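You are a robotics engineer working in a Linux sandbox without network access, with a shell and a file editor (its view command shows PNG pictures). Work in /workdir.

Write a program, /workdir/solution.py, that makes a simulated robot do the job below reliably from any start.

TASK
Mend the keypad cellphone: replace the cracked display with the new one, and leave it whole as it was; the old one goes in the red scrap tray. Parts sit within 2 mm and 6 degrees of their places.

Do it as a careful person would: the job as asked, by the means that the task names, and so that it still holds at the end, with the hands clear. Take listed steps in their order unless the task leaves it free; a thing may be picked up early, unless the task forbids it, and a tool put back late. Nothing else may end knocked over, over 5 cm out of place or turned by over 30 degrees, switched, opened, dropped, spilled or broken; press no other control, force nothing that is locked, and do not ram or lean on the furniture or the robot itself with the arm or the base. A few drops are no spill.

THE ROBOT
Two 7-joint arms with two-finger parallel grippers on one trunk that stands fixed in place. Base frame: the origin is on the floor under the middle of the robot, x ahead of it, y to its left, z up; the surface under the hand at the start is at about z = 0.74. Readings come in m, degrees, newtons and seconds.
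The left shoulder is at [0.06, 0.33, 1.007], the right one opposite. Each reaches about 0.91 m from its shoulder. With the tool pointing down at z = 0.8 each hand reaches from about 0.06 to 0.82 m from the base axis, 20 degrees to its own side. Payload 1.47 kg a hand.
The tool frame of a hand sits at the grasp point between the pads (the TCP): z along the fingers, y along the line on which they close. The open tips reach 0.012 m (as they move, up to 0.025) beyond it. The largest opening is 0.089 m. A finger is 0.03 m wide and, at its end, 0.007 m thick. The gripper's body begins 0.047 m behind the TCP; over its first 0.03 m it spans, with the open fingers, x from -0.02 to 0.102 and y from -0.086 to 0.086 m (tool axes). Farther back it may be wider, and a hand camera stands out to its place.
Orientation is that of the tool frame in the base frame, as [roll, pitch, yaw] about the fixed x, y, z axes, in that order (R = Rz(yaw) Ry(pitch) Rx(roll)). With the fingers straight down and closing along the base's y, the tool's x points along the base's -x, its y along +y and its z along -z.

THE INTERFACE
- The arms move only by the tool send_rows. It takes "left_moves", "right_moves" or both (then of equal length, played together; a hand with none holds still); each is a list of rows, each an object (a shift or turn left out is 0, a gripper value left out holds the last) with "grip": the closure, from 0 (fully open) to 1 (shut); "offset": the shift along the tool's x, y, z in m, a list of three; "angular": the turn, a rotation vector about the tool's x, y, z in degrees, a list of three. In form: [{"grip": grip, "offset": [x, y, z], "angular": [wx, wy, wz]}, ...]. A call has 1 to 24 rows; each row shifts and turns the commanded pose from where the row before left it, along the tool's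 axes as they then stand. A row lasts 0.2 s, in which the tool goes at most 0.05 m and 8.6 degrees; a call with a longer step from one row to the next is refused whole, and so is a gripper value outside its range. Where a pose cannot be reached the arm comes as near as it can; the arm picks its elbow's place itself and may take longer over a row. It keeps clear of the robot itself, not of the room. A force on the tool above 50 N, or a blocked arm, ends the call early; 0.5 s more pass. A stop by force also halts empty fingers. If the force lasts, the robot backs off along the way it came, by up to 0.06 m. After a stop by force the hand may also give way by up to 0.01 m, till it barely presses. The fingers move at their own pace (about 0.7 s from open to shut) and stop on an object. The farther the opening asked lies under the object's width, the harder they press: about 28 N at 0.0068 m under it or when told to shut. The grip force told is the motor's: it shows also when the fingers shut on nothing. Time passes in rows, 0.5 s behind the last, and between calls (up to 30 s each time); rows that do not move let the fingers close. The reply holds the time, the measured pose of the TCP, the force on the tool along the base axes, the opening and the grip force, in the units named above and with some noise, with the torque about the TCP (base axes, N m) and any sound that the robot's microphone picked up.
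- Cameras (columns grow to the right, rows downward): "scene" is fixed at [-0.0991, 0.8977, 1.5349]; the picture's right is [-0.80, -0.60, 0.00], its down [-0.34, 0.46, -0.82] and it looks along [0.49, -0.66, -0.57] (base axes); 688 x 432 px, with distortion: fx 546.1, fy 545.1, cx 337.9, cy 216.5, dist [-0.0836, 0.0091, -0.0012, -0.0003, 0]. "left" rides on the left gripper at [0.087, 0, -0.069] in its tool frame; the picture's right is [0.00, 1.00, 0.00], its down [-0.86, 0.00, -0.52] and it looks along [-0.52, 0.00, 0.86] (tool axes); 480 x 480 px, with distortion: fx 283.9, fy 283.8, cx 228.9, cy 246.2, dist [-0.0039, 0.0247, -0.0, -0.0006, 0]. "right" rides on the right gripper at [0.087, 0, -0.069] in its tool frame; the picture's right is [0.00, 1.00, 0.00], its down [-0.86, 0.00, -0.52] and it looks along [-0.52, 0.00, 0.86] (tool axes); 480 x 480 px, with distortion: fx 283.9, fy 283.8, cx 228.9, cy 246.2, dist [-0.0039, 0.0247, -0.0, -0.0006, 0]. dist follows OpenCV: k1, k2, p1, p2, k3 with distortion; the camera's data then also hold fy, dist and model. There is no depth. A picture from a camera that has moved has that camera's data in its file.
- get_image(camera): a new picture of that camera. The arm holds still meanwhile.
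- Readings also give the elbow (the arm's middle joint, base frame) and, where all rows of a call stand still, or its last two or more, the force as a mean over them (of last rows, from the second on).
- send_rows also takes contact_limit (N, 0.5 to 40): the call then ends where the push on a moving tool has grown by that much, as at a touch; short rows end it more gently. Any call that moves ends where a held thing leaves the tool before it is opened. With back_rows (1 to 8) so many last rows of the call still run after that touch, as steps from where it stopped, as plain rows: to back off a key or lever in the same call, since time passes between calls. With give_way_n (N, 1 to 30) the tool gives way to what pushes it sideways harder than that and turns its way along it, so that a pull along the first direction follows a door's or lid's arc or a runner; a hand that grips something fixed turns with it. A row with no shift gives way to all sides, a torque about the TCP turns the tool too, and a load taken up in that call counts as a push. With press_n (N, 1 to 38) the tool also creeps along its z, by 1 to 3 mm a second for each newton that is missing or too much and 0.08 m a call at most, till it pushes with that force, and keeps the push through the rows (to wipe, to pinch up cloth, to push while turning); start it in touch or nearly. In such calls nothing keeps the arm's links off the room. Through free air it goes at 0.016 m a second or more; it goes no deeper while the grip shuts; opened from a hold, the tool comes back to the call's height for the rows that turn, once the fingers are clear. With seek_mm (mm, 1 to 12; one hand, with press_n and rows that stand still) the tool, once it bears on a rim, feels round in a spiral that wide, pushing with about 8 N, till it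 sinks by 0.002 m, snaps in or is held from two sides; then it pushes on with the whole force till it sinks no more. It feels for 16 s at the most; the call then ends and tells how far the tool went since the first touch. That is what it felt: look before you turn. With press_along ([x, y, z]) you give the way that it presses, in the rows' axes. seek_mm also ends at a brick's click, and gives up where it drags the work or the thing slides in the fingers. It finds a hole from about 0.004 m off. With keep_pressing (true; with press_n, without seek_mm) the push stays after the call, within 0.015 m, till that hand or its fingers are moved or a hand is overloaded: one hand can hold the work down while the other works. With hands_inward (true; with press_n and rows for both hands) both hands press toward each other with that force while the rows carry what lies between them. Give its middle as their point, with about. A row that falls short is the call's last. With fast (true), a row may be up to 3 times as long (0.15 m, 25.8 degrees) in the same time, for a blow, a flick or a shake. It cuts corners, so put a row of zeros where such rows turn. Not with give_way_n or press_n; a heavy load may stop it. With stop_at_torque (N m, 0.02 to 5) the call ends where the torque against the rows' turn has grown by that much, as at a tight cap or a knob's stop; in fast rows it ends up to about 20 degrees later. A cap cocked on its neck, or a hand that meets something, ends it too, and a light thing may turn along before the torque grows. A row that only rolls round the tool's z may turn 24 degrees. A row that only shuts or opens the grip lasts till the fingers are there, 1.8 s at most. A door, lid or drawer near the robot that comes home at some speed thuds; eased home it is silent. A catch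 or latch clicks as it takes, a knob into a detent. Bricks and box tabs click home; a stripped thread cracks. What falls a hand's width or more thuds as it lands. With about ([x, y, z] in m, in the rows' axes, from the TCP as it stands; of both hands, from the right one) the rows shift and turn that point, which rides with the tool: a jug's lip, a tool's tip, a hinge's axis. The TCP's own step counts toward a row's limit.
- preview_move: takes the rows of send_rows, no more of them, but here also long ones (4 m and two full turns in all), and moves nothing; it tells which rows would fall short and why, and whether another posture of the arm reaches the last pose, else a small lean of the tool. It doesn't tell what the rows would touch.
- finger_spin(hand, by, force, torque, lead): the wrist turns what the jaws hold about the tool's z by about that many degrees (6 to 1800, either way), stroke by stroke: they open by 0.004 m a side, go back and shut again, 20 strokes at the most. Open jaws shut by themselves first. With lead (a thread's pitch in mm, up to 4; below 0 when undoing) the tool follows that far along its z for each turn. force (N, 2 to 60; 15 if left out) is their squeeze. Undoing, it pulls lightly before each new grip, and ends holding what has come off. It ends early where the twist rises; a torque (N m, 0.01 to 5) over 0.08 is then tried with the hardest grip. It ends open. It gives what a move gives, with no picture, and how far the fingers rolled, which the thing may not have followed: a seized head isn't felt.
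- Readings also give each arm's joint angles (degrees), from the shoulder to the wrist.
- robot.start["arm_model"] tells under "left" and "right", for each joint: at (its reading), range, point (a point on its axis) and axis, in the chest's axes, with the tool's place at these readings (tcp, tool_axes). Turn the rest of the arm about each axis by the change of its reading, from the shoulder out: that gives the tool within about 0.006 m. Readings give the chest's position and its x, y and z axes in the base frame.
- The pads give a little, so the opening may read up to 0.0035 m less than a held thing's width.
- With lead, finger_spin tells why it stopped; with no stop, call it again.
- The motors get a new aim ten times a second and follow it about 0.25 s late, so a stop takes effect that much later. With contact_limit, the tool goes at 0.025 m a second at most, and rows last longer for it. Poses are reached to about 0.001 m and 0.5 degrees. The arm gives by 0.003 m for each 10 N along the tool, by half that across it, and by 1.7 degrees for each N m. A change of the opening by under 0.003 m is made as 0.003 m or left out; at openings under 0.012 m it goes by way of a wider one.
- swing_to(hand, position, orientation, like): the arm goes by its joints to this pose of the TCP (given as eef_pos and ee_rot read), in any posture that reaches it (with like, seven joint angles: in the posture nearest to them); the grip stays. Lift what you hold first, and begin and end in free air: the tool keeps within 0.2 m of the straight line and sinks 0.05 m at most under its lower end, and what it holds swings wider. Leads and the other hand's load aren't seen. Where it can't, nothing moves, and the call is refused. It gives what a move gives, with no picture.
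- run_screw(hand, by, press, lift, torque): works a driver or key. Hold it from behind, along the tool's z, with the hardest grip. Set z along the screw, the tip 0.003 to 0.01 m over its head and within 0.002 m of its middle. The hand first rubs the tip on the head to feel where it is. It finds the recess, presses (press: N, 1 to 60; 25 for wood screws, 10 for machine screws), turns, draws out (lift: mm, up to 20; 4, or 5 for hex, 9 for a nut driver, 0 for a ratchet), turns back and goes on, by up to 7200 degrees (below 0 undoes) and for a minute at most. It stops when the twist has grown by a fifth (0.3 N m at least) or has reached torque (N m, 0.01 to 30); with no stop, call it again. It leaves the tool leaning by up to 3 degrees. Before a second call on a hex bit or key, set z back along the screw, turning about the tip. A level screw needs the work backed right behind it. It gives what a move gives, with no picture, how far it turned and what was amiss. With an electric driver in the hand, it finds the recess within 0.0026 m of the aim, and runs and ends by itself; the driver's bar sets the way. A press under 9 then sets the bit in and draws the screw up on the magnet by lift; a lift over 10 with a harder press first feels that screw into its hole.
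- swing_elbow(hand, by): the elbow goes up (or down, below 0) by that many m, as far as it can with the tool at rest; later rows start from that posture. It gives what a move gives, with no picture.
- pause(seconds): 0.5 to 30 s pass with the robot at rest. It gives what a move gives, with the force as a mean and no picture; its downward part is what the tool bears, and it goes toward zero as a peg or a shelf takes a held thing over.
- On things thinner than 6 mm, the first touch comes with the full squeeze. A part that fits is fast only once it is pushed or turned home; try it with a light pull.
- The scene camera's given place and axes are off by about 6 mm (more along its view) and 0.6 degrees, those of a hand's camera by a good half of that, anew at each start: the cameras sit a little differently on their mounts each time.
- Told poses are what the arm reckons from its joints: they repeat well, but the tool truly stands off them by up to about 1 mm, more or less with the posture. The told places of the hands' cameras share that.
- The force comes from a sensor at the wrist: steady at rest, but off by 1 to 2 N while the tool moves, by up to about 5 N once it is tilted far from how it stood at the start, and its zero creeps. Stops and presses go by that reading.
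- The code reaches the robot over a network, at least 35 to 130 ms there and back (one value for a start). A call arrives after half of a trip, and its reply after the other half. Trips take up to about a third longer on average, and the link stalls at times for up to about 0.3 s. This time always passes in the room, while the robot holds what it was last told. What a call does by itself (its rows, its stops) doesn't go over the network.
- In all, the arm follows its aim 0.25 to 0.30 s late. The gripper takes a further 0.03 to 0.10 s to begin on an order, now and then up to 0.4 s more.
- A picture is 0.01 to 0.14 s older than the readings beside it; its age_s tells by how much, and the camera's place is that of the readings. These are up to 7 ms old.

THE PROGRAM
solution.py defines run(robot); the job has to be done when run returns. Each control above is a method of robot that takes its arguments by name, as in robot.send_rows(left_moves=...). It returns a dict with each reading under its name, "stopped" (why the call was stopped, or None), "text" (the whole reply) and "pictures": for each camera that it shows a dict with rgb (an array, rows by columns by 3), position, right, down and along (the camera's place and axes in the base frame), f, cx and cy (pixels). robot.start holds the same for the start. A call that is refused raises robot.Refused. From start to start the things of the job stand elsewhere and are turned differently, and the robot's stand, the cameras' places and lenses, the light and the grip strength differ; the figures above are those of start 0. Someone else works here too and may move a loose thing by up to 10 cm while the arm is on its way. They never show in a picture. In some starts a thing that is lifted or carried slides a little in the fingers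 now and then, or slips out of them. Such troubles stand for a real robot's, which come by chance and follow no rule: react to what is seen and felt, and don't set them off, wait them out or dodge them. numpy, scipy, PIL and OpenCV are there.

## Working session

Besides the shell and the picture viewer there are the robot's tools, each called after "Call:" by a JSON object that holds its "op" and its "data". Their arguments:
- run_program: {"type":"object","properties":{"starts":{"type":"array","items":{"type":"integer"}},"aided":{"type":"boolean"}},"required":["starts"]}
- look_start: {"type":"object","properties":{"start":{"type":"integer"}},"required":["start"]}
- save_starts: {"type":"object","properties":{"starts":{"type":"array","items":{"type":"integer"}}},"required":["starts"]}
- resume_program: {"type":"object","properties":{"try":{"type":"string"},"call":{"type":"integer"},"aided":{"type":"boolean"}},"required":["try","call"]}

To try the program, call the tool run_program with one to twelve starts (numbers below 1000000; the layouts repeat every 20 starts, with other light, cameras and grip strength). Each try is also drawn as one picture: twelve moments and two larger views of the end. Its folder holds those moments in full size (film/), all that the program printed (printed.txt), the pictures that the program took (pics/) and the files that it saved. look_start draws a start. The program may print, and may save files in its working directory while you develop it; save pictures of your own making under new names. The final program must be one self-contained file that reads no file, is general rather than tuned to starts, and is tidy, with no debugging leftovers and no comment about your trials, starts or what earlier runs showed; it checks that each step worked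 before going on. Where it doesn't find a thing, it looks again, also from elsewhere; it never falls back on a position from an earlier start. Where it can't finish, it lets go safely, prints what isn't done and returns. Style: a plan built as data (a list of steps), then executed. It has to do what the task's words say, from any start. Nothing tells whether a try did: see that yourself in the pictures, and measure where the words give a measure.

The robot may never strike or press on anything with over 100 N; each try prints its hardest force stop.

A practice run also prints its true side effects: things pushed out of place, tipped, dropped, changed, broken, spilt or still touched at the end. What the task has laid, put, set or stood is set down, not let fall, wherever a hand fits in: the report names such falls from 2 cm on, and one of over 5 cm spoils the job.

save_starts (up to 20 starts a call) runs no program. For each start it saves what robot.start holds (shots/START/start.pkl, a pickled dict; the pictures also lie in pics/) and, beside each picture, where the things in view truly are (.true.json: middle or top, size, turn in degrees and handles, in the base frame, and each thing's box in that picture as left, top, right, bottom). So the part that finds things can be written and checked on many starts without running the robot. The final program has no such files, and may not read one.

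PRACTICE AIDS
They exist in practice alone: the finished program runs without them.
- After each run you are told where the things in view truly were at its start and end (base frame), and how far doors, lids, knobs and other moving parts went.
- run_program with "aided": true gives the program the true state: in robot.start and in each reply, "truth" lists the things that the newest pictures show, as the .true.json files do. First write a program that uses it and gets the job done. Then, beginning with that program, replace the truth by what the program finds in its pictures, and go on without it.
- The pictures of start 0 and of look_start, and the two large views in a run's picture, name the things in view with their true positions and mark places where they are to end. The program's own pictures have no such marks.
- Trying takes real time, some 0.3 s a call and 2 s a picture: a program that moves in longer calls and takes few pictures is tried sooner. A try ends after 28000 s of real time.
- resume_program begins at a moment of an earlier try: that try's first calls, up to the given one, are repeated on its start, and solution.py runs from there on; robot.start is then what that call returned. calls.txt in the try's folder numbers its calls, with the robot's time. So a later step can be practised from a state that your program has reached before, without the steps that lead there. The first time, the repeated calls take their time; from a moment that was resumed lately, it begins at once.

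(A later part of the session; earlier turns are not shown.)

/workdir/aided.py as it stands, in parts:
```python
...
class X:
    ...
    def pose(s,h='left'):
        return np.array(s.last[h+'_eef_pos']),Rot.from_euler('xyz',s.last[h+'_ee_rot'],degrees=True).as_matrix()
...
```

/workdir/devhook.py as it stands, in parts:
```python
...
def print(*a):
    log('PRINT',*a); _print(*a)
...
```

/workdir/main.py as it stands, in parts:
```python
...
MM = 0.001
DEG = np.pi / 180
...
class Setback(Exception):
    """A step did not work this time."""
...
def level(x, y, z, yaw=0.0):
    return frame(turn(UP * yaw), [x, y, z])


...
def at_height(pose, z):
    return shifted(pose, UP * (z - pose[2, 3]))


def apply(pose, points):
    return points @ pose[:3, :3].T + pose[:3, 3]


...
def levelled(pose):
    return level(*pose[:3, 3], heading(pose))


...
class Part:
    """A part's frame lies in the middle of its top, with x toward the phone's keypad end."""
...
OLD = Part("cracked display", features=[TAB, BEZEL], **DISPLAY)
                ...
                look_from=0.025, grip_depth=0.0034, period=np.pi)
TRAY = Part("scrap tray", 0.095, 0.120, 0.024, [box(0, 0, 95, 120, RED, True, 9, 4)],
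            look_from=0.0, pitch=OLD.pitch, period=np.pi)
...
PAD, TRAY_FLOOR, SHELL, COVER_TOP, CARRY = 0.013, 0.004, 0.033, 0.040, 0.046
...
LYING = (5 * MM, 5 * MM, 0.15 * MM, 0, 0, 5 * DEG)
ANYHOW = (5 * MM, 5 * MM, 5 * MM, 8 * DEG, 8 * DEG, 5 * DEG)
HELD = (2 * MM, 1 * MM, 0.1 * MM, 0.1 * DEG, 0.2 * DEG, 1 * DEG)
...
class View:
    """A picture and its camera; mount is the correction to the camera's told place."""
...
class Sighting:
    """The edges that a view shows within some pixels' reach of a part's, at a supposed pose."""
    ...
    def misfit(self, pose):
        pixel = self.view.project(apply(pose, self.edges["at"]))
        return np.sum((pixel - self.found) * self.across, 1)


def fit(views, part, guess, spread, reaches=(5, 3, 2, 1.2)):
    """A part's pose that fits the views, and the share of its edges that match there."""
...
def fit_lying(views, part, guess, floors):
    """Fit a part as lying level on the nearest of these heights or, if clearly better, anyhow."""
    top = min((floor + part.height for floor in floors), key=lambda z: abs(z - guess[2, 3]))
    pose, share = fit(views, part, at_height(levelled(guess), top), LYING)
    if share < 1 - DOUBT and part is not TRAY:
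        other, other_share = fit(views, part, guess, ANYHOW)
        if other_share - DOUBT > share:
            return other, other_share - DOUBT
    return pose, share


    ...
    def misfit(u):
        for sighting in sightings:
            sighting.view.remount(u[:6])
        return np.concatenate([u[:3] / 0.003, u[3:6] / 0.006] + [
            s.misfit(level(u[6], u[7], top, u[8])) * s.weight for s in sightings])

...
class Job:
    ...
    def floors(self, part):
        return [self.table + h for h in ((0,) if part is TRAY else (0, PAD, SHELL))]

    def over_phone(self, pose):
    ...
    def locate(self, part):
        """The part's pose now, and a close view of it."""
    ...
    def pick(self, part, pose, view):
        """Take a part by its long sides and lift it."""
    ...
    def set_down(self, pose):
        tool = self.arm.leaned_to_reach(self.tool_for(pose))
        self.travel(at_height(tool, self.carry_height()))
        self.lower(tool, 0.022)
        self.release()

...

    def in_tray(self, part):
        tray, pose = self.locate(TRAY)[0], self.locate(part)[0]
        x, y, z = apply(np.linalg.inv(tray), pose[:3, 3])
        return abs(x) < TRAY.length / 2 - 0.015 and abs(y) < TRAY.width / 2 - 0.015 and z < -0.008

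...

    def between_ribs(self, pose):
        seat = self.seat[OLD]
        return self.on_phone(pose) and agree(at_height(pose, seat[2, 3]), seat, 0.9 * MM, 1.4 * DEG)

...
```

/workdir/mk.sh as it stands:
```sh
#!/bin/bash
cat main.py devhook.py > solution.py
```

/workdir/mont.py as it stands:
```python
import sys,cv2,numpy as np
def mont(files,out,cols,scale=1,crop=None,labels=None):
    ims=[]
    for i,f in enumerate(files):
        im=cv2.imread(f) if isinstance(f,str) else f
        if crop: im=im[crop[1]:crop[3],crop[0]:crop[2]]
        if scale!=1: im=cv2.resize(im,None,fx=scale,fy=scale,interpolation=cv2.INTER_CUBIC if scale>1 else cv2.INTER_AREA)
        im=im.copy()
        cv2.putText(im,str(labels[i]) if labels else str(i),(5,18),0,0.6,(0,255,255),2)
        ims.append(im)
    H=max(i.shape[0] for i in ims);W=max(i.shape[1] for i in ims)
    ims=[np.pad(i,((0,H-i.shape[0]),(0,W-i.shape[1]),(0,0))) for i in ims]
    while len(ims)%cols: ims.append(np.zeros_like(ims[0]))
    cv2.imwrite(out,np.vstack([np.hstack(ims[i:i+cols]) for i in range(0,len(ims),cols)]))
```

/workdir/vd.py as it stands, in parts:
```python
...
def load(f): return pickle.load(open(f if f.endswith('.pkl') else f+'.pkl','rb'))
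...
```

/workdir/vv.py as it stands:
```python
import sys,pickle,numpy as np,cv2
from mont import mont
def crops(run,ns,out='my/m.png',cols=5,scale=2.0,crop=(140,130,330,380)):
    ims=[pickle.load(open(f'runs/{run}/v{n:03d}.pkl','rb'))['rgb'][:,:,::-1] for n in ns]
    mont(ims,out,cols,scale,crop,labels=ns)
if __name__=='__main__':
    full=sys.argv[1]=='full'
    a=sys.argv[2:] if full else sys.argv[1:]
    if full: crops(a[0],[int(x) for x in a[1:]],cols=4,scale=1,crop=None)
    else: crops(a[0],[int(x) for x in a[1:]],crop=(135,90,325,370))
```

```bash
cd /workdir && python3 vv.py full 020_start4 25 96 116 138 && cp my/m.png my/m1.png && python3 vv.py full 020_start1 25 93 118 127 && cp my/m.png my/m2.png
```

```text
(no output)
```

View /workdir/my/m1.png

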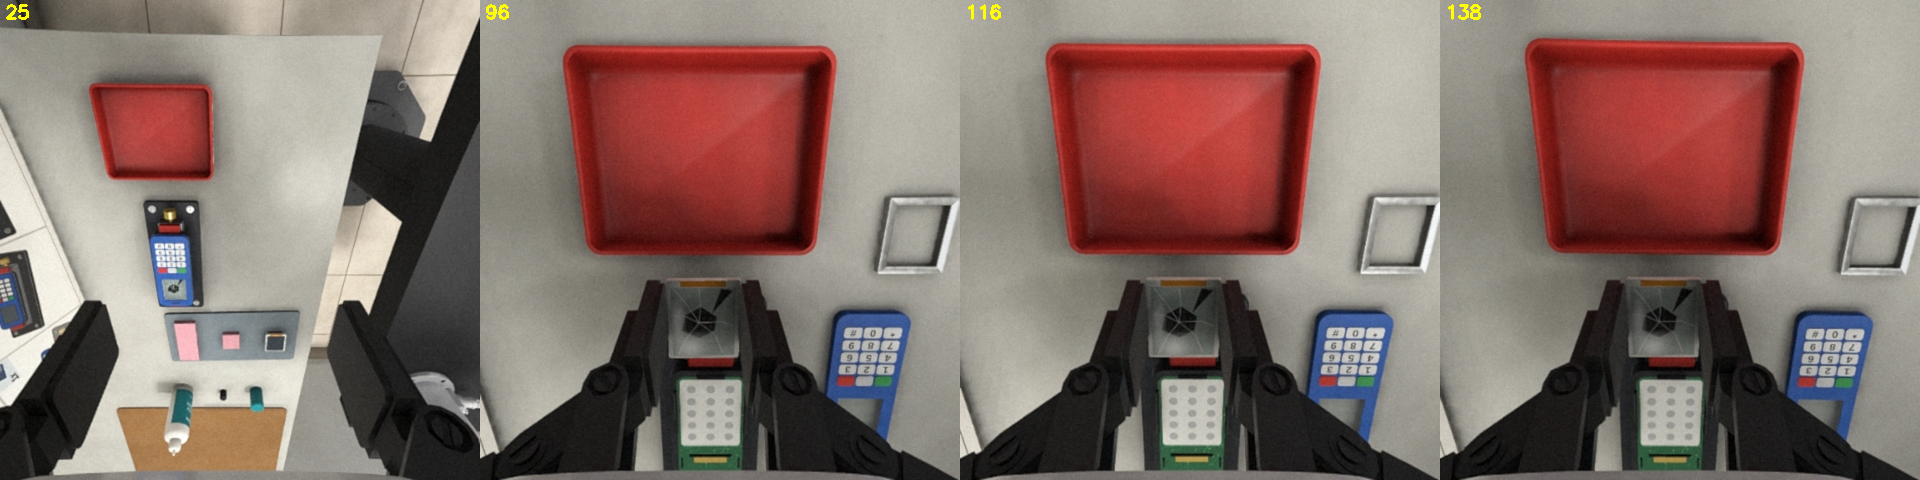

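View /workdir/my/m2.png

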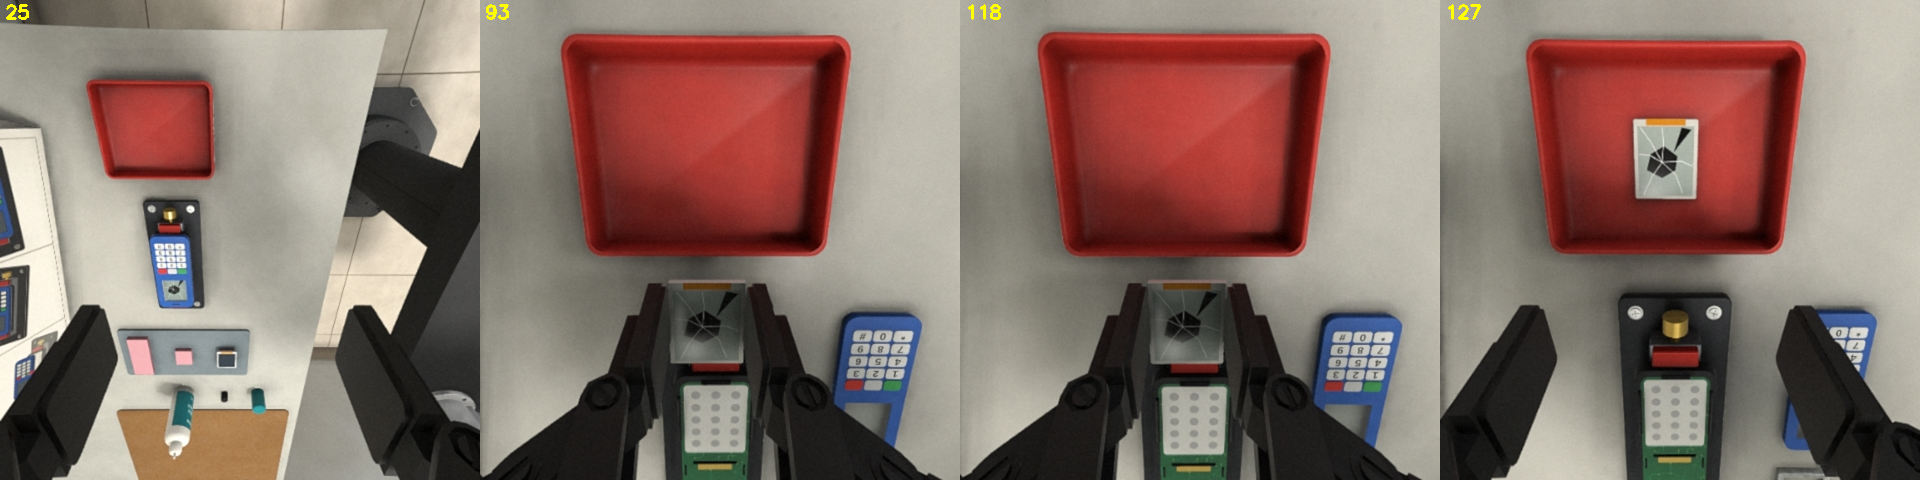

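```bash
cd /workdir && cat > t5.py <<'E'
import pickle,sys,numpy as np
from main import *
np.set_printoptions(precision=2,suppress=True,linewidth=200)
def V(run,n):
    d=pickle.load(open(f'runs/{run}/v{n:03d}.pkl','rb')); return View(d,d['mount']),d
for run,ns,g in (('020_start4',(25,96,116,138),level(.514,-.1496,.7637,-89.6*DEG)),('020_start1',(25,93,118,127),level(.5627,-.2007,.7637,-90*DEG))):
    for n in ns:
        v,d=V(run,n)
        s=Sighting(v,TRAY,g,5); e=s.misfit(g)
        print(run,n,'cam z %.3f'%v.pose[2,3])
        for o in ((1,0),(-1,0),(0,1),(0,-1)):
            m=(TRAY.edges['out'][:,:2]==o).all(1)
            print('   ',o,e[m][::3],s.strength[m].mean().round(1))
    print([ (t['name'],t.get('middle'),t.get('size')) for t in d['truth'] if 'tray' in t['name']] if d['truth'] else None)
E
python3 t5.py
```

```text
020_start4 25 cam z 1.081
    (1, 0) [-0.01 -0.15 -0.03 -0.01 -0.05  0.    0.14  0.3   0.02] 31.9
    (-1, 0) [ 0.07 -0.05 -0.05  0.01 -0.11  0.02  0.04 -0.01  0.01] 31.3
    (0, 1) [ 0.3   0.03 -0.02  0.16 -0.2   0.05 -0.29] 34.3
    (0, -1) [ 0.4   0.17  0.19  0.14  0.14  0.01 -0.16] 0.0
020_start4 96 cam z 0.905
    (1, 0) [ 0.1  -0.03 -0.24 -0.27 -0.26 -0.33 -0.28 -0.5  -0.32] 36.3
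    (-1, 0) [1.89 1.84 1.68 1.96 1.8  1.58 1.69 1.6  1.45] 22.7
    (0, 1) [1.33 1.02 1.08 0.83 0.9  0.48 0.62] 28.5
    (0, -1) [1.22 1.03 1.07 1.05 1.22 1.18 1.23] 35.6
020_start4 116 cam z 0.904
    (1, 0) [0.69 0.25 0.36 0.32 0.32 0.32 0.38 0.12 0.22] 37.3
    (-1, 0) [1.9  1.9  2.02 1.8  2.02 1.85 2.01 1.93 1.8 ] 25.4
    (0, 1) [1.98 1.93 1.62 1.38 1.26 1.36 0.92] 30.5
    (0, -1) [1.21 1.12 1.23 1.42 1.17 1.47 1.29] 37.6
020_start4 138 cam z 0.903
    (1, 0) [0.83 0.66 0.66 0.61 0.43 0.56 0.4  0.49 0.23] 35.1
    (-1, 0) [2.01 1.9  2.13 2.06 2.38 1.89 1.58 1.54 1.43] 22.2
    (0, 1) [1.25 1.03 0.94 0.71 0.56 0.69 0.77] 28.6
    (0, -1) [1.78 1.82 1.61 1.74 1.98 1.92 2.09] 34.9
[('red scrap tray', None, [0.086, 0.11]), ('red scrap tray', None, [0.095, 0.12, 0.024])]
020_start1 25 cam z 1.075
    (1, 0) [-0.04 -0.12  0.01  0.04  0.05  0.17  0.05 -0.    0.06] 31.6
    (-1, 0) [ 0.2   0.21  0.2   0.09  0.06  0.03 -0.05 -0.07  0.05] 33.7
    (0, 1) [0.17 0.12 0.11 0.19 0.2  0.03 0.15] 35.3
    (0, -1) [0.08 0.01 0.09 0.03 0.27 0.25 0.15] 32.4
020_start1 93 cam z 0.899
    (1, 0) [1.44 1.09 1.22 1.28 1.39 1.34 1.38 1.35 1.36] 35.6
    (-1, 0) [1.02 1.25 1.27 1.17 1.08 1.08 0.99 1.08 0.95] 24.1
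    (0, 1) [-0.07 -0.07 -0.12 -0.36 -0.36 -0.37 -0.39] 28.7
    (0, -1) [2.39 2.41 2.7  2.51 2.76 2.78 2.85] 37.1
020_start1 118 cam z 0.898
    (1, 0) [1.76 1.6  1.49 1.47 1.55 1.51 1.47 1.7  1.57] 36.3
    (-1, 0) [0.6  0.66 0.53 0.64 0.46 0.59 0.67 0.5  0.48] 24.4
    (0, 1) [ 0.05 -0.17 -0.32 -0.15 -0.46 -0.39 -0.53] 29.0
    (0, -1) [1.94 2.   2.07 2.04 2.25 2.17 2.38] 37.8
020_start1 127 cam z 0.903
    (1, 0) [1.77 1.68 1.64 1.63 1.57 1.71 1.68 1.79 1.78] 36.9
    (-1, 0) [0.55 0.32 0.57 0.33 0.27 0.35 0.34 0.39 0.31] 24.1
    (0, 1) [ 0.09  0.02 -0.16 -0.08 -0.25 -0.18 -0.27] 29.0
    (0, -1) [1.9  1.96 1.99 2.04 1.96 2.18 2.31] 38.5
[('red scrap tray', None, [0.086, 0.11]), ('red scrap tray', None, [0.095, 0.12, 0.024])]
```

```bash
cd /workdir && python3 - <<'E'
s=open('main.py').read()
s=s.replace('TRAY = Part("scrap tray", 0.095, 0.120, 0.024,','TRAY = Part("scrap tray", 0.095, 0.120, 0.0228,')
s=s.replace('''ANYHOW = (''','''STANDING = (5 * MM, 5 * MM, 2 * MM, 0, 0, 5 * DEG)
ANYHOW = (''',1)
s=s.replace('''    pose, share = fit(views, part, at_height(levelled(guess), top), LYING)
''','''    pose, share = fit(views, part, at_height(levelled(guess), top), STANDING if part is TRAY else LYING)
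''')
s=s.replace('''        return [self.table + h for h in ((0,) if part is TRAY else (0, PAD, SHELL))]
''','''        heights = {TRAY: (0,), OLD: (0, TRAY_FLOOR, PAD, SHELL)}.get(part, (0, PAD, SHELL))
        return [self.table + h for h in heights]
''')
a=s.index('    def in_tray(self, part):'); b=s.index('    def between_ribs')
s=s[:a]+'''    def in_tray(self, pose):
        x, y, z = apply(np.linalg.inv(self.where[TRAY]), pose[:3, 3])
        return abs(x) < TRAY.length / 2 - 0.015 and abs(y) < TRAY.width / 2 - 0.015 and z < -0.006

    def scrap(self, part):
        """Lay a part in the scrap tray."""
        self.locate(TRAY)
        pose, view = self.locate(part)
        if self.in_tray(pose):
            return
        self.pick(part, pose, view)
        self.set_down(at_height(self.locate(TRAY)[0], self.table + TRAY_FLOOR + part.height))
        self.locate(TRAY)
        if not self.in_tray(self.locate(part)[0]):
            raise Setback(f"the {part.name} isn't in the tray")

'''+s[b:]
open('main.py','w').write(s)
E
./mk.sh; cat > t5.py <<'E'
import pickle,sys,numpy as np
from main import *
def V(run,n):
    d=pickle.load(open(f'runs/{run}/v{n:03d}.pkl','rb')); return View(d,d['mount']),d
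for run,ns,g in (('020_start4',(25,96,116,138),level(.514,-.1496,.7637,-89.6*DEG)),('020_start1',(25,93,118,127),level(.5627,-.2007,.7637,-90*DEG))):
    for n in ns:
        v,d=V(run,n); p,q=fit_lying([v],TRAY,g,[0.7397]); print(n,(p[:3,3]*1000).round(1),q)
E
python3 t5.py
```

```text
25 [ 514.1 -149.5  763.4] 1.0
96 [ 514.1 -150.1  762.5] 1.0
116 [ 514.  -150.1  762.1] 1.0
138 [ 514.3 -150.   762.1] 1.0
25 [ 562.8 -200.6  763.1] 1.0
93 [ 563.4 -200.8  762.4] 1.0
118 [ 563.3 -200.6  762.7] 1.0
127 [ 563.2 -200.5  762.6] 1.0
```

Call:
{"op": "run_program", "data": {"starts": [2,4,5,6,7,8], "aided": true}}

```text
start 2: the program ran to its end; ended at 332 s after 256 calls; force stops 0; side effects: none; picture: runs/021_start2/film.png
truly, at the start (base frame, m): new display middle [0.639, 0.175, 0.755], turned -133.0 degrees; steel display retainer middle [0.602, -0.046, 0.775], turned -135.0 degrees; blue keypad cover middle [0.583, -0.064, 0.777], turned -135.0 degrees; cracked display middle [0.602, -0.046, 0.775], turned -135.0 degrees; red scrap tray top [0.468, -0.187, 0.744], turned -135.0 degrees; red scrap tray middle [0.468, -0.187, 0.752], turned -135.0 degrees; small parts board middle [0.691, 0.126, 0.746], turned -133.0 degrees; teal spray cap middle [0.714, 0.25, 0.758], turned 45.0 degrees; keypad cellphone leaflet middle [0.761, -0.265, 0.873], turned -142.0 degrees; black spray nozzle middle [0.762, 0.206, 0.748], turned 45.0 degrees
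truly, at the end (base frame, m): new display middle [0.602, -0.046, 0.775], turned -135.0 degrees; steel display retainer middle [0.602, -0.046, 0.775], turned -135.0 degrees; blue keypad cover middle [0.583, -0.064, 0.777], turned -135.0 degrees; cracked display middle [0.468, -0.187, 0.746], turned -135.0 degrees; red scrap tray top [0.468, -0.187, 0.744], turned -135.0 degrees; small parts board middle [0.691, 0.126, 0.746], turned -133.0 degrees; red scrap tray middle [0.468, -0.187, 0.752], turned -135.0 degrees; keypad cellphone leaflet middle [0.761, -0.265, 0.873], turned -142.0 degrees; screen spray bottle middle [0.815, 0.146, 0.797], turned -135.0 degrees; black spray nozzle middle [0.762, 0.206, 0.748], turned 45.0 degrees; teal spray cap middle [0.714, 0.25, 0.758], turned 45.0 degrees
The phone is mended.

start 4: the program ran to its end; ended at 321 s after 255 calls; force stops 0; side effects: none; picture: runs/021_start4/film.png
truly, at the start (base frame, m): new display middle [0.355, 0.175, 0.755], turned -88.0 degrees; steel display retainer middle [0.508, 0.043, 0.775], turned -90.0 degrees; blue keypad cover middle [0.508, 0.017, 0.777], turned -90.0 degrees; cracked display middle [0.508, 0.043, 0.775], turned -90.0 degrees; red scrap tray top [0.513, -0.151, 0.744], turned -90.0 degrees; small parts board middle [0.427, 0.178, 0.746], turned -88.0 degrees; screen spray bottle middle [0.523, 0.33, 0.797], turned -90.0 degrees; teal spray cap middle [0.378, 0.332, 0.758], turned 90.0 degrees; black spray nozzle middle [0.443, 0.335, 0.748], turned 90.0 degrees; red scrap tray middle [0.513, -0.151, 0.752], turned -90.0 degrees; keypad cellphone leaflet middle [0.758, 0.036, 0.873], turned -86.0 degrees
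truly, at the end (base frame, m): new display middle [0.508, 0.044, 0.775], turned -90.0 degrees; steel display retainer middle [0.508, 0.043, 0.775], turned -90.0 degrees; blue keypad cover middle [0.508, 0.017, 0.777], turned -90.0 degrees; cracked display middle [0.512, -0.151, 0.746], turned -90.0 degrees; red scrap tray top [0.513, -0.151, 0.744], turned -90.0 degrees; small parts board middle [0.427, 0.178, 0.746], turned -88.0 degrees; keypad cellphone leaflet middle [0.758, 0.036, 0.873], turned -86.0 degrees; red scrap tray middle [0.513, -0.151, 0.752], turned -90.0 degrees; screen spray bottle middle [0.523, 0.33, 0.797], turned -90.0 degrees; black spray nozzle middle [0.443, 0.335, 0.748], turned 90.0 degrees
take off the cover: the cover slipped out of the fingers
The phone is mended.

start 5: the program ran to its end; ended at 337 s after 258 calls; force stops 0; side effects: none; picture: runs/021_start5/film.png
truly, at the start (base frame, m): new display middle [0.323, 0.197, 0.755], turned -85.0 degrees; steel display retainer middle [0.408, 0.043, 0.775], turned -90.0 degrees; blue keypad cover middle [0.408, 0.017, 0.777], turned -90.0 degrees; cracked display middle [0.408, 0.043, 0.775], turned -90.0 degrees; red scrap tray top [0.413, -0.151, 0.744], turned -90.0 degrees; red scrap tray middle [0.413, -0.151, 0.752], turned -90.0 degrees; screen spray bottle middle [0.423, 0.33, 0.797], turned -90.0 degrees; small parts board middle [0.395, 0.204, 0.746], turned -85.0 degrees; keypad cellphone leaflet middle [0.67, 0.01, 0.873], turned -85.0 degrees; black spray nozzle middle [0.343, 0.335, 0.748], turned 90.0 degrees; teal spray cap middle [0.278, 0.332, 0.758], turned 90.0 degrees
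truly, at the end (base frame, m): new display middle [0.408, 0.043, 0.775], turned -90.0 degrees; steel display retainer middle [0.408, 0.043, 0.775], turned -90.0 degrees; blue keypad cover middle [0.408, 0.017, 0.777], turned -90.0 degrees; cracked display middle [0.413, -0.151, 0.746], turned -90.0 degrees; red scrap tray top [0.413, -0.151, 0.744], turned -90.0 degrees; small parts board middle [0.395, 0.204, 0.746], turned -85.0 degrees; red scrap tray middle [0.413, -0.151, 0.752], turned -90.0 degrees; keypad cellphone leaflet middle [0.67, 0.01, 0.873], turned -85.0 degrees; screen spray bottle middle [0.423, 0.33, 0.797], turned -90.0 degrees; black spray nozzle middle [0.343, 0.335, 0.748], turned 90.0 degrees; teal spray cap middle [0.278, 0.332, 0.758], turned 90.0 degrees
The phone is mended.

start 6: the program ran to its end; ended at 362 s after 277 calls; force stops 0; side effects: none; picture: runs/021_start6/film.png
truly, at the start (base frame, m): new display middle [0.297, 0.115, 0.755], turned -73.0 degrees; steel display retainer middle [0.408, -0.007, 0.775], turned -90.0 degrees; blue keypad cover middle [0.408, -0.033, 0.777], turned -90.0 degrees; cracked display middle [0.408, -0.007, 0.775], turned -90.0 degrees; red scrap tray top [0.413, -0.201, 0.744], turned -90.0 degrees; screen spray bottle middle [0.423, 0.28, 0.797], turned -90.0 degrees; red scrap tray middle [0.413, -0.201, 0.752], turned -90.0 degrees; small parts board middle [0.366, 0.136, 0.746], turned -73.0 degrees; black spray nozzle middle [0.343, 0.285, 0.748], turned 90.0 degrees; keypad cellphone leaflet middle [0.65, 0.043, 0.873], turned -92.0 degrees; teal spray cap middle [0.278, 0.282, 0.758], turned 90.0 degrees
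truly, at the end (base frame, m): new display middle [0.408, -0.007, 0.775], turned -90.0 degrees; steel display retainer middle [0.408, -0.007, 0.775], turned -90.0 degrees; blue keypad cover middle [0.408, -0.033, 0.777], turned -90.0 degrees; cracked display middle [0.413, -0.201, 0.746], turned -90.0 degrees; red scrap tray top [0.413, -0.201, 0.744], turned -90.0 degrees; small parts board middle [0.366, 0.136, 0.746], turned -73.0 degrees; keypad cellphone leaflet middle [0.65, 0.043, 0.873], turned -92.0 degrees; red scrap tray middle [0.413, -0.201, 0.752], turned -90.0 degrees; screen spray bottle middle [0.423, 0.28, 0.797], turned -90.0 degrees; black spray nozzle middle [0.343, 0.285, 0.748], turned 90.0 degrees; teal spray cap middle [0.278, 0.282, 0.758], turned 90.0 degrees
snap on the retainer: the retainer has been moved
The phone is mended.

start 7: the program ran to its end; ended at 326 s after 254 calls; force stops 0; side effects: none; picture: runs/021_start7/film.png
truly, at the start (base frame, m): new display middle [0.392, 0.274, 0.755], turned -97.0 degrees; steel display retainer middle [0.458, 0.093, 0.775], turned -90.0 degrees; blue keypad cover middle [0.458, 0.067, 0.777], turned -90.0 degrees; cracked display middle [0.458, 0.093, 0.775], turned -90.0 degrees; red scrap tray top [0.463, -0.101, 0.744], turned -90.0 degrees; red scrap tray middle [0.463, -0.101, 0.752], turned -90.0 degrees; screen spray bottle middle [0.473, 0.38, 0.797], turned -90.0 degrees; teal spray cap middle [0.328, 0.382, 0.758], turned 90.0 degrees; black spray nozzle middle [0.393, 0.385, 0.748], turned 90.0 degrees; small parts board middle [0.463, 0.266, 0.746], turned -97.0 degrees; keypad cellphone leaflet middle [0.708, 0.115, 0.873], turned -88.0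 degrees
truly, at the end (base frame, m): new display middle [0.458, 0.093, 0.775], turned -90.0 degrees; steel display retainer middle [0.458, 0.093, 0.775], turned -90.0 degrees; blue keypad cover middle [0.458, 0.067, 0.777], turned -90.0 degrees; cracked display middle [0.464, -0.101, 0.746], turned -90.0 degrees; red scrap tray top [0.463, -0.101, 0.744], turned -90.0 degrees; small parts board middle [0.463, 0.266, 0.746], turned -97.0 degrees; keypad cellphone leaflet middle [0.708, 0.115, 0.873], turned -88.0 degrees; red scrap tray middle [0.463, -0.101, 0.752], turned -90.0 degrees; screen spray bottle middle [0.473, 0.38, 0.797], turned -90.0 degrees; black spray nozzle middle [0.393, 0.385, 0.748], turned 90.0 degrees; teal spray cap middle [0.328, 0.382, 0.758], turned 90.0 degrees
The phone is mended.

start 8: the program ran to its end; ended at 323 s after 265 calls; force stops 0; side effects: none; picture: runs/021_start8/film.png
truly, at the start (base frame, m): new display middle [0.382, 0.139, 0.755], turned -88.0 degrees; steel display retainer middle [0.458, -0.007, 0.775], turned -90.0 degrees; blue keypad cover middle [0.458, -0.033, 0.777], turned -90.0 degrees; cracked display middle [0.458, -0.007, 0.775], turned -90.0 degrees; red scrap tray top [0.463, -0.201, 0.744], turned -90.0 degrees; screen spray bottle middle [0.473, 0.28, 0.797], turned -90.0 degrees; red scrap tray middle [0.463, -0.201, 0.752], turned -90.0 degrees; teal spray cap middle [0.328, 0.282, 0.758], turned 90.0 degrees; small parts board middle [0.454, 0.141, 0.746], turned -88.0 degrees; black spray nozzle middle [0.393, 0.285, 0.748], turned 90.0 degrees
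truly, at the end (base frame, m): new display middle [0.458, -0.006, 0.775], turned -90.0 degrees; steel display retainer middle [0.458, -0.007, 0.775], turned -90.0 degrees; blue keypad cover middle [0.458, -0.033, 0.777], turned -90.0 degrees; cracked display middle [0.463, -0.201, 0.746], turned -90.0 degrees; red scrap tray top [0.463, -0.201, 0.744], turned -90.0 degrees; small parts board middle [0.454, 0.141, 0.746], turned -88.0 degrees; red scrap tray middle [0.463, -0.201, 0.752], turned -90.0 degrees; keypad cellphone leaflet middle [0.725, -0.045, 0.873], turned -98.0 degrees; screen spray bottle middle [0.473, 0.28, 0.797], turned -90.0 degrees; black spray nozzle middle [0.393, 0.285, 0.748], turned 90.0 degrees; teal spray cap middle [0.328, 0.282, 0.758], turned 90.0 degrees
The phone is mended.
```

Call:
{"op": "run_program", "data": {"starts": [9,10,11,12,13,14], "aided": true}}

```text
start 9: the program ran to its end; ended at 313 s after 236 calls; force stops 0; side effects: none; picture: runs/022_start9/film.png
truly, at the start (base frame, m): new display middle [0.34, 0.078, 0.755], turned -79.0 degrees; steel display retainer middle [0.408, -0.057, 0.775], turned -90.0 degrees; blue keypad cover middle [0.408, -0.083, 0.777], turned -90.0 degrees; cracked display middle [0.408, -0.057, 0.775], turned -90.0 degrees; red scrap tray top [0.413, -0.251, 0.744], turned -90.0 degrees; screen spray bottle middle [0.423, 0.23, 0.797], turned -90.0 degrees; small parts board middle [0.41, 0.092, 0.746], turned -79.0 degrees; red scrap tray middle [0.413, -0.251, 0.752], turned -90.0 degrees; keypad cellphone leaflet middle [0.669, -0.038, 0.873], turned -82.0 degrees; black spray nozzle middle [0.343, 0.235, 0.748], turned 90.0 degrees; teal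 spray cap middle [0.278, 0.232, 0.758], turned 90.0 degrees
truly, at the end (base frame, m): new display middle [0.408, -0.057, 0.775], turned -90.0 degrees; steel display retainer middle [0.408, -0.057, 0.775], turned -90.0 degrees; blue keypad cover middle [0.408, -0.083, 0.777], turned -90.0 degrees; cracked display middle [0.414, -0.251, 0.746], turned -90.0 degrees; red scrap tray top [0.413, -0.251, 0.744], turned -90.0 degrees; small parts board middle [0.41, 0.092, 0.746], turned -79.0 degrees; red scrap tray middle [0.413, -0.251, 0.752], turned -90.0 degrees; keypad cellphone leaflet middle [0.669, -0.038, 0.873], turned -82.0 degrees; screen spray bottle middle [0.423, 0.23, 0.797], turned -90.0 degrees; black spray nozzle middle [0.343, 0.235, 0.748], turned 90.0 degrees; teal spray cap middle [0.278, 0.232, 0.758], turned 90.0 degrees
The phone is mended.

start 10: the program ran to its end; ended at 310 s after 247 calls; force stops 0; side effects: none; picture: runs/022_start10/film.png
truly, at the start (base frame, m): new display middle [0.274, 0.175, 0.755], turned -82.0 degrees; steel display retainer middle [0.408, 0.043, 0.775], turned -90.0 degrees; blue keypad cover middle [0.408, 0.017, 0.777], turned -90.0 degrees; cracked display middle [0.408, 0.043, 0.775], turned -90.0 degrees; red scrap tray top [0.413, -0.151, 0.744], turned -90.0 degrees; screen spray bottle middle [0.423, 0.33, 0.797], turned -90.0 degrees; small parts board middle [0.345, 0.185, 0.746], turned -82.0 degrees; keypad cellphone leaflet middle [0.667, 0.058, 0.873], turned -92.0 degrees; black spray nozzle middle [0.343, 0.335, 0.748], turned 90.0 degrees; red scrap tray middle [0.413, -0.151, 0.752], turned -90.0 degrees; teal spray cap middle [0.278, 0.332, 0.758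], turned 90.0 degrees
truly, at the end (base frame, m): new display middle [0.408, 0.043, 0.775], turned -90.0 degrees; steel display retainer middle [0.408, 0.043, 0.775], turned -90.0 degrees; blue keypad cover middle [0.408, 0.017, 0.777], turned -90.0 degrees; cracked display middle [0.413, -0.152, 0.746], turned -90.0 degrees; red scrap tray top [0.413, -0.151, 0.744], turned -90.0 degrees; small parts board middle [0.345, 0.185, 0.746], turned -82.0 degrees; red scrap tray middle [0.413, -0.151, 0.752], turned -90.0 degrees; keypad cellphone leaflet middle [0.667, 0.058, 0.873], turned -92.0 degrees; screen spray bottle middle [0.423, 0.33, 0.797], turned -90.0 degrees; black spray nozzle middle [0.343, 0.335, 0.748], turned 90.0 degrees; teal spray cap middle [0.278, 0.332, 0.758], turned 90.0 degrees
The phone is mended.

start 11: the program ran to its end; ended at 321 s after 241 calls; force stops 0; side effects: none; picture: runs/022_start11/film.png
truly, at the start (base frame, m): new display middle [0.366, 0.179, 0.755], turned -101.0 degrees; steel display retainer middle [0.408, 0.043, 0.775], turned -90.0 degrees; blue keypad cover middle [0.408, 0.017, 0.777], turned -90.0 degrees; cracked display middle [0.408, 0.043, 0.775], turned -90.0 degrees; red scrap tray top [0.413, -0.151, 0.744], turned -90.0 degrees; small parts board middle [0.437, 0.166, 0.746], turned -101.0 degrees; screen spray bottle middle [0.423, 0.33, 0.797], turned -90.0 degrees; red scrap tray middle [0.413, -0.151, 0.752], turned -90.0 degrees; black spray nozzle middle [0.343, 0.335, 0.748], turned 90.0 degrees; keypad cellphone leaflet middle [0.686, 0.019, 0.873], turned -89.0 degrees; teal spray cap middle [0.278, 0.332, 0.758], turned 90.0 degrees
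truly, at the end (base frame, m): new display middle [0.408, 0.043, 0.775], turned -90.0 degrees; steel display retainer middle [0.408, 0.043, 0.775], turned -90.0 degrees; blue keypad cover middle [0.408, 0.017, 0.777], turned -90.0 degrees; cracked display middle [0.413, -0.151, 0.746], turned -90.0 degrees; red scrap tray top [0.413, -0.151, 0.744], turned -90.0 degrees; small parts board middle [0.437, 0.166, 0.746], turned -101.0 degrees; red scrap tray middle [0.413, -0.151, 0.752], turned -90.0 degrees; keypad cellphone leaflet middle [0.686, 0.019, 0.873], turned -89.0 degrees; screen spray bottle middle [0.423, 0.33, 0.797], turned -90.0 degrees; black spray nozzle middle [0.343, 0.335, 0.748], turned 90.0 degrees; teal spray cap middle [0.278, 0.332, 0.758], turned 90.0 degrees
The phone is mended.

start 12: the program ran to its end; ended at 302 s after 249 calls; force stops 0; side effects: none; picture: runs/022_start12/film.png
truly, at the start (base frame, m): new display middle [0.337, 0.106, 0.755], turned -91.0 degrees; steel display retainer middle [0.408, -0.057, 0.775], turned -90.0 degrees; blue keypad cover middle [0.408, -0.083, 0.777], turned -90.0 degrees; cracked display middle [0.408, -0.057, 0.775], turned -90.0 degrees; red scrap tray top [0.293, -0.055, 0.744], turned -139.0 degrees; screen spray bottle middle [0.423, 0.23, 0.797], turned -90.0 degrees; small parts board middle [0.409, 0.104, 0.746], turned -91.0 degrees; black spray nozzle middle [0.343, 0.235, 0.748], turned 90.0 degrees; teal spray cap middle [0.278, 0.232, 0.758], turned 90.0 degrees; keypad cellphone leaflet middle [0.665, -0.056, 0.873], turned -94.0 degrees; red scrap tray middle [0.293, -0.055, 0.752], turned -139.0 degrees
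truly, at the end (base frame, m): new display middle [0.408, -0.057, 0.775], turned -90.0 degrees; steel display retainer middle [0.408, -0.057, 0.775], turned -90.0 degrees; blue keypad cover middle [0.408, -0.083, 0.777], turned -90.0 degrees; cracked display middle [0.293, -0.055, 0.746], turned -139.0 degrees; red scrap tray top [0.293, -0.055, 0.744], turned -139.0 degrees; red scrap tray middle [0.293, -0.055, 0.752], turned -139.0 degrees; small parts board middle [0.409, 0.104, 0.746], turned -91.0 degrees; keypad cellphone leaflet middle [0.665, -0.056, 0.873], turned -94.0 degrees; screen spray bottle middle [0.423, 0.23, 0.797], turned -90.0 degrees; black spray nozzle middle [0.343, 0.235, 0.748], turned 90.0 degrees; teal spray cap middle [0.278, 0.232, 0.758], turned 90.0 degrees
The phone is mended.

start 13: the program ran to its end; ended at 456 s after 355 calls; force stops 0; side effects: none; picture: runs/022_start13/film.png
truly, at the start (base frame, m): new display middle [0.278, 0.197, 0.755], turned -102.0 degrees; steel display retainer middle [0.408, 0.043, 0.775], turned -90.0 degrees; blue keypad cover middle [0.408, 0.017, 0.777], turned -90.0 degrees; cracked display middle [0.408, 0.043, 0.775], turned -90.0 degrees; red scrap tray top [0.413, -0.151, 0.744], turned -90.0 degrees; red scrap tray middle [0.413, -0.151, 0.752], turned -90.0 degrees; keypad cellphone leaflet middle [0.686, 0.012, 0.873], turned -94.0 degrees; small parts board middle [0.348, 0.183, 0.746], turned -102.0 degrees; screen spray bottle middle [0.423, 0.33, 0.797], turned -90.0 degrees; teal spray cap middle [0.278, 0.332, 0.758], turned 90.0 degrees; black spray nozzle middle [0.343, 0.335, 0.748], turned 90.0 degrees
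truly, at the end (base frame, m): new display middle [0.408, 0.043, 0.775], turned -90.0 degrees; steel display retainer middle [0.408, 0.043, 0.775], turned -90.0 degrees; blue keypad cover middle [0.408, 0.017, 0.777], turned -90.0 degrees; cracked display middle [0.414, -0.152, 0.746], turned -90.0 degrees; red scrap tray top [0.413, -0.151, 0.744], turned -90.0 degrees; small parts board middle [0.348, 0.183, 0.746], turned -102.0 degrees; red scrap tray middle [0.413, -0.151, 0.752], turned -90.0 degrees; keypad cellphone leaflet middle [0.686, 0.012, 0.873], turned -94.0 degrees; screen spray bottle middle [0.423, 0.33, 0.797], turned -90.0 degrees; black spray nozzle middle [0.343, 0.335, 0.748], turned 90.0 degrees; teal spray cap middle [0.278, 0.332, 0.758], turned 90.0 degrees
snap on the retainer: the retainer hasn't snapped home
snap on the cover: the cover has been moved
The phone is mended.

start 14: the program ran to its end; ended at 325 s after 271 calls; force stops 0; side effects: none; picture: runs/022_start14/film.png
truly, at the start (base frame, m): new display middle [0.313, 0.22, 0.755], turned -74.0 degrees; steel display retainer middle [0.408, 0.093, 0.775], turned -90.0 degrees; blue keypad cover middle [0.408, 0.067, 0.777], turned -90.0 degrees; cracked display middle [0.408, 0.093, 0.775], turned -90.0 degrees; red scrap tray top [0.413, -0.101, 0.744], turned -90.0 degrees; red scrap tray middle [0.413, -0.101, 0.752], turned -90.0 degrees; screen spray bottle middle [0.423, 0.38, 0.797], turned -90.0 degrees; small parts board middle [0.383, 0.241, 0.746], turned -74.0 degrees; keypad cellphone leaflet middle [0.688, 0.097, 0.873], turned -96.0 degrees; black spray nozzle middle [0.343, 0.385, 0.748], turned 90.0 degrees; teal spray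 cap middle [0.278, 0.382, 0.758], turned 90.0 degrees
truly, at the end (base frame, m): new display middle [0.408, 0.093, 0.775], turned -90.0 degrees; steel display retainer middle [0.408, 0.093, 0.775], turned -90.0 degrees; blue keypad cover middle [0.408, 0.067, 0.777], turned -90.0 degrees; cracked display middle [0.413, -0.1, 0.746], turned -90.0 degrees; red scrap tray top [0.413, -0.101, 0.744], turned -90.0 degrees; small parts board middle [0.383, 0.241, 0.746], turned -74.0 degrees; red scrap tray middle [0.413, -0.101, 0.752], turned -90.0 degrees; keypad cellphone leaflet middle [0.688, 0.097, 0.873], turned -96.0 degrees; screen spray bottle middle [0.423, 0.38, 0.797], turned -90.0 degrees; black spray nozzle middle [0.343, 0.385, 0.748], turned 90.0 degrees; teal spray cap middle [0.278, 0.382, 0.758], turned 90.0 degrees
The phone is mended.
```

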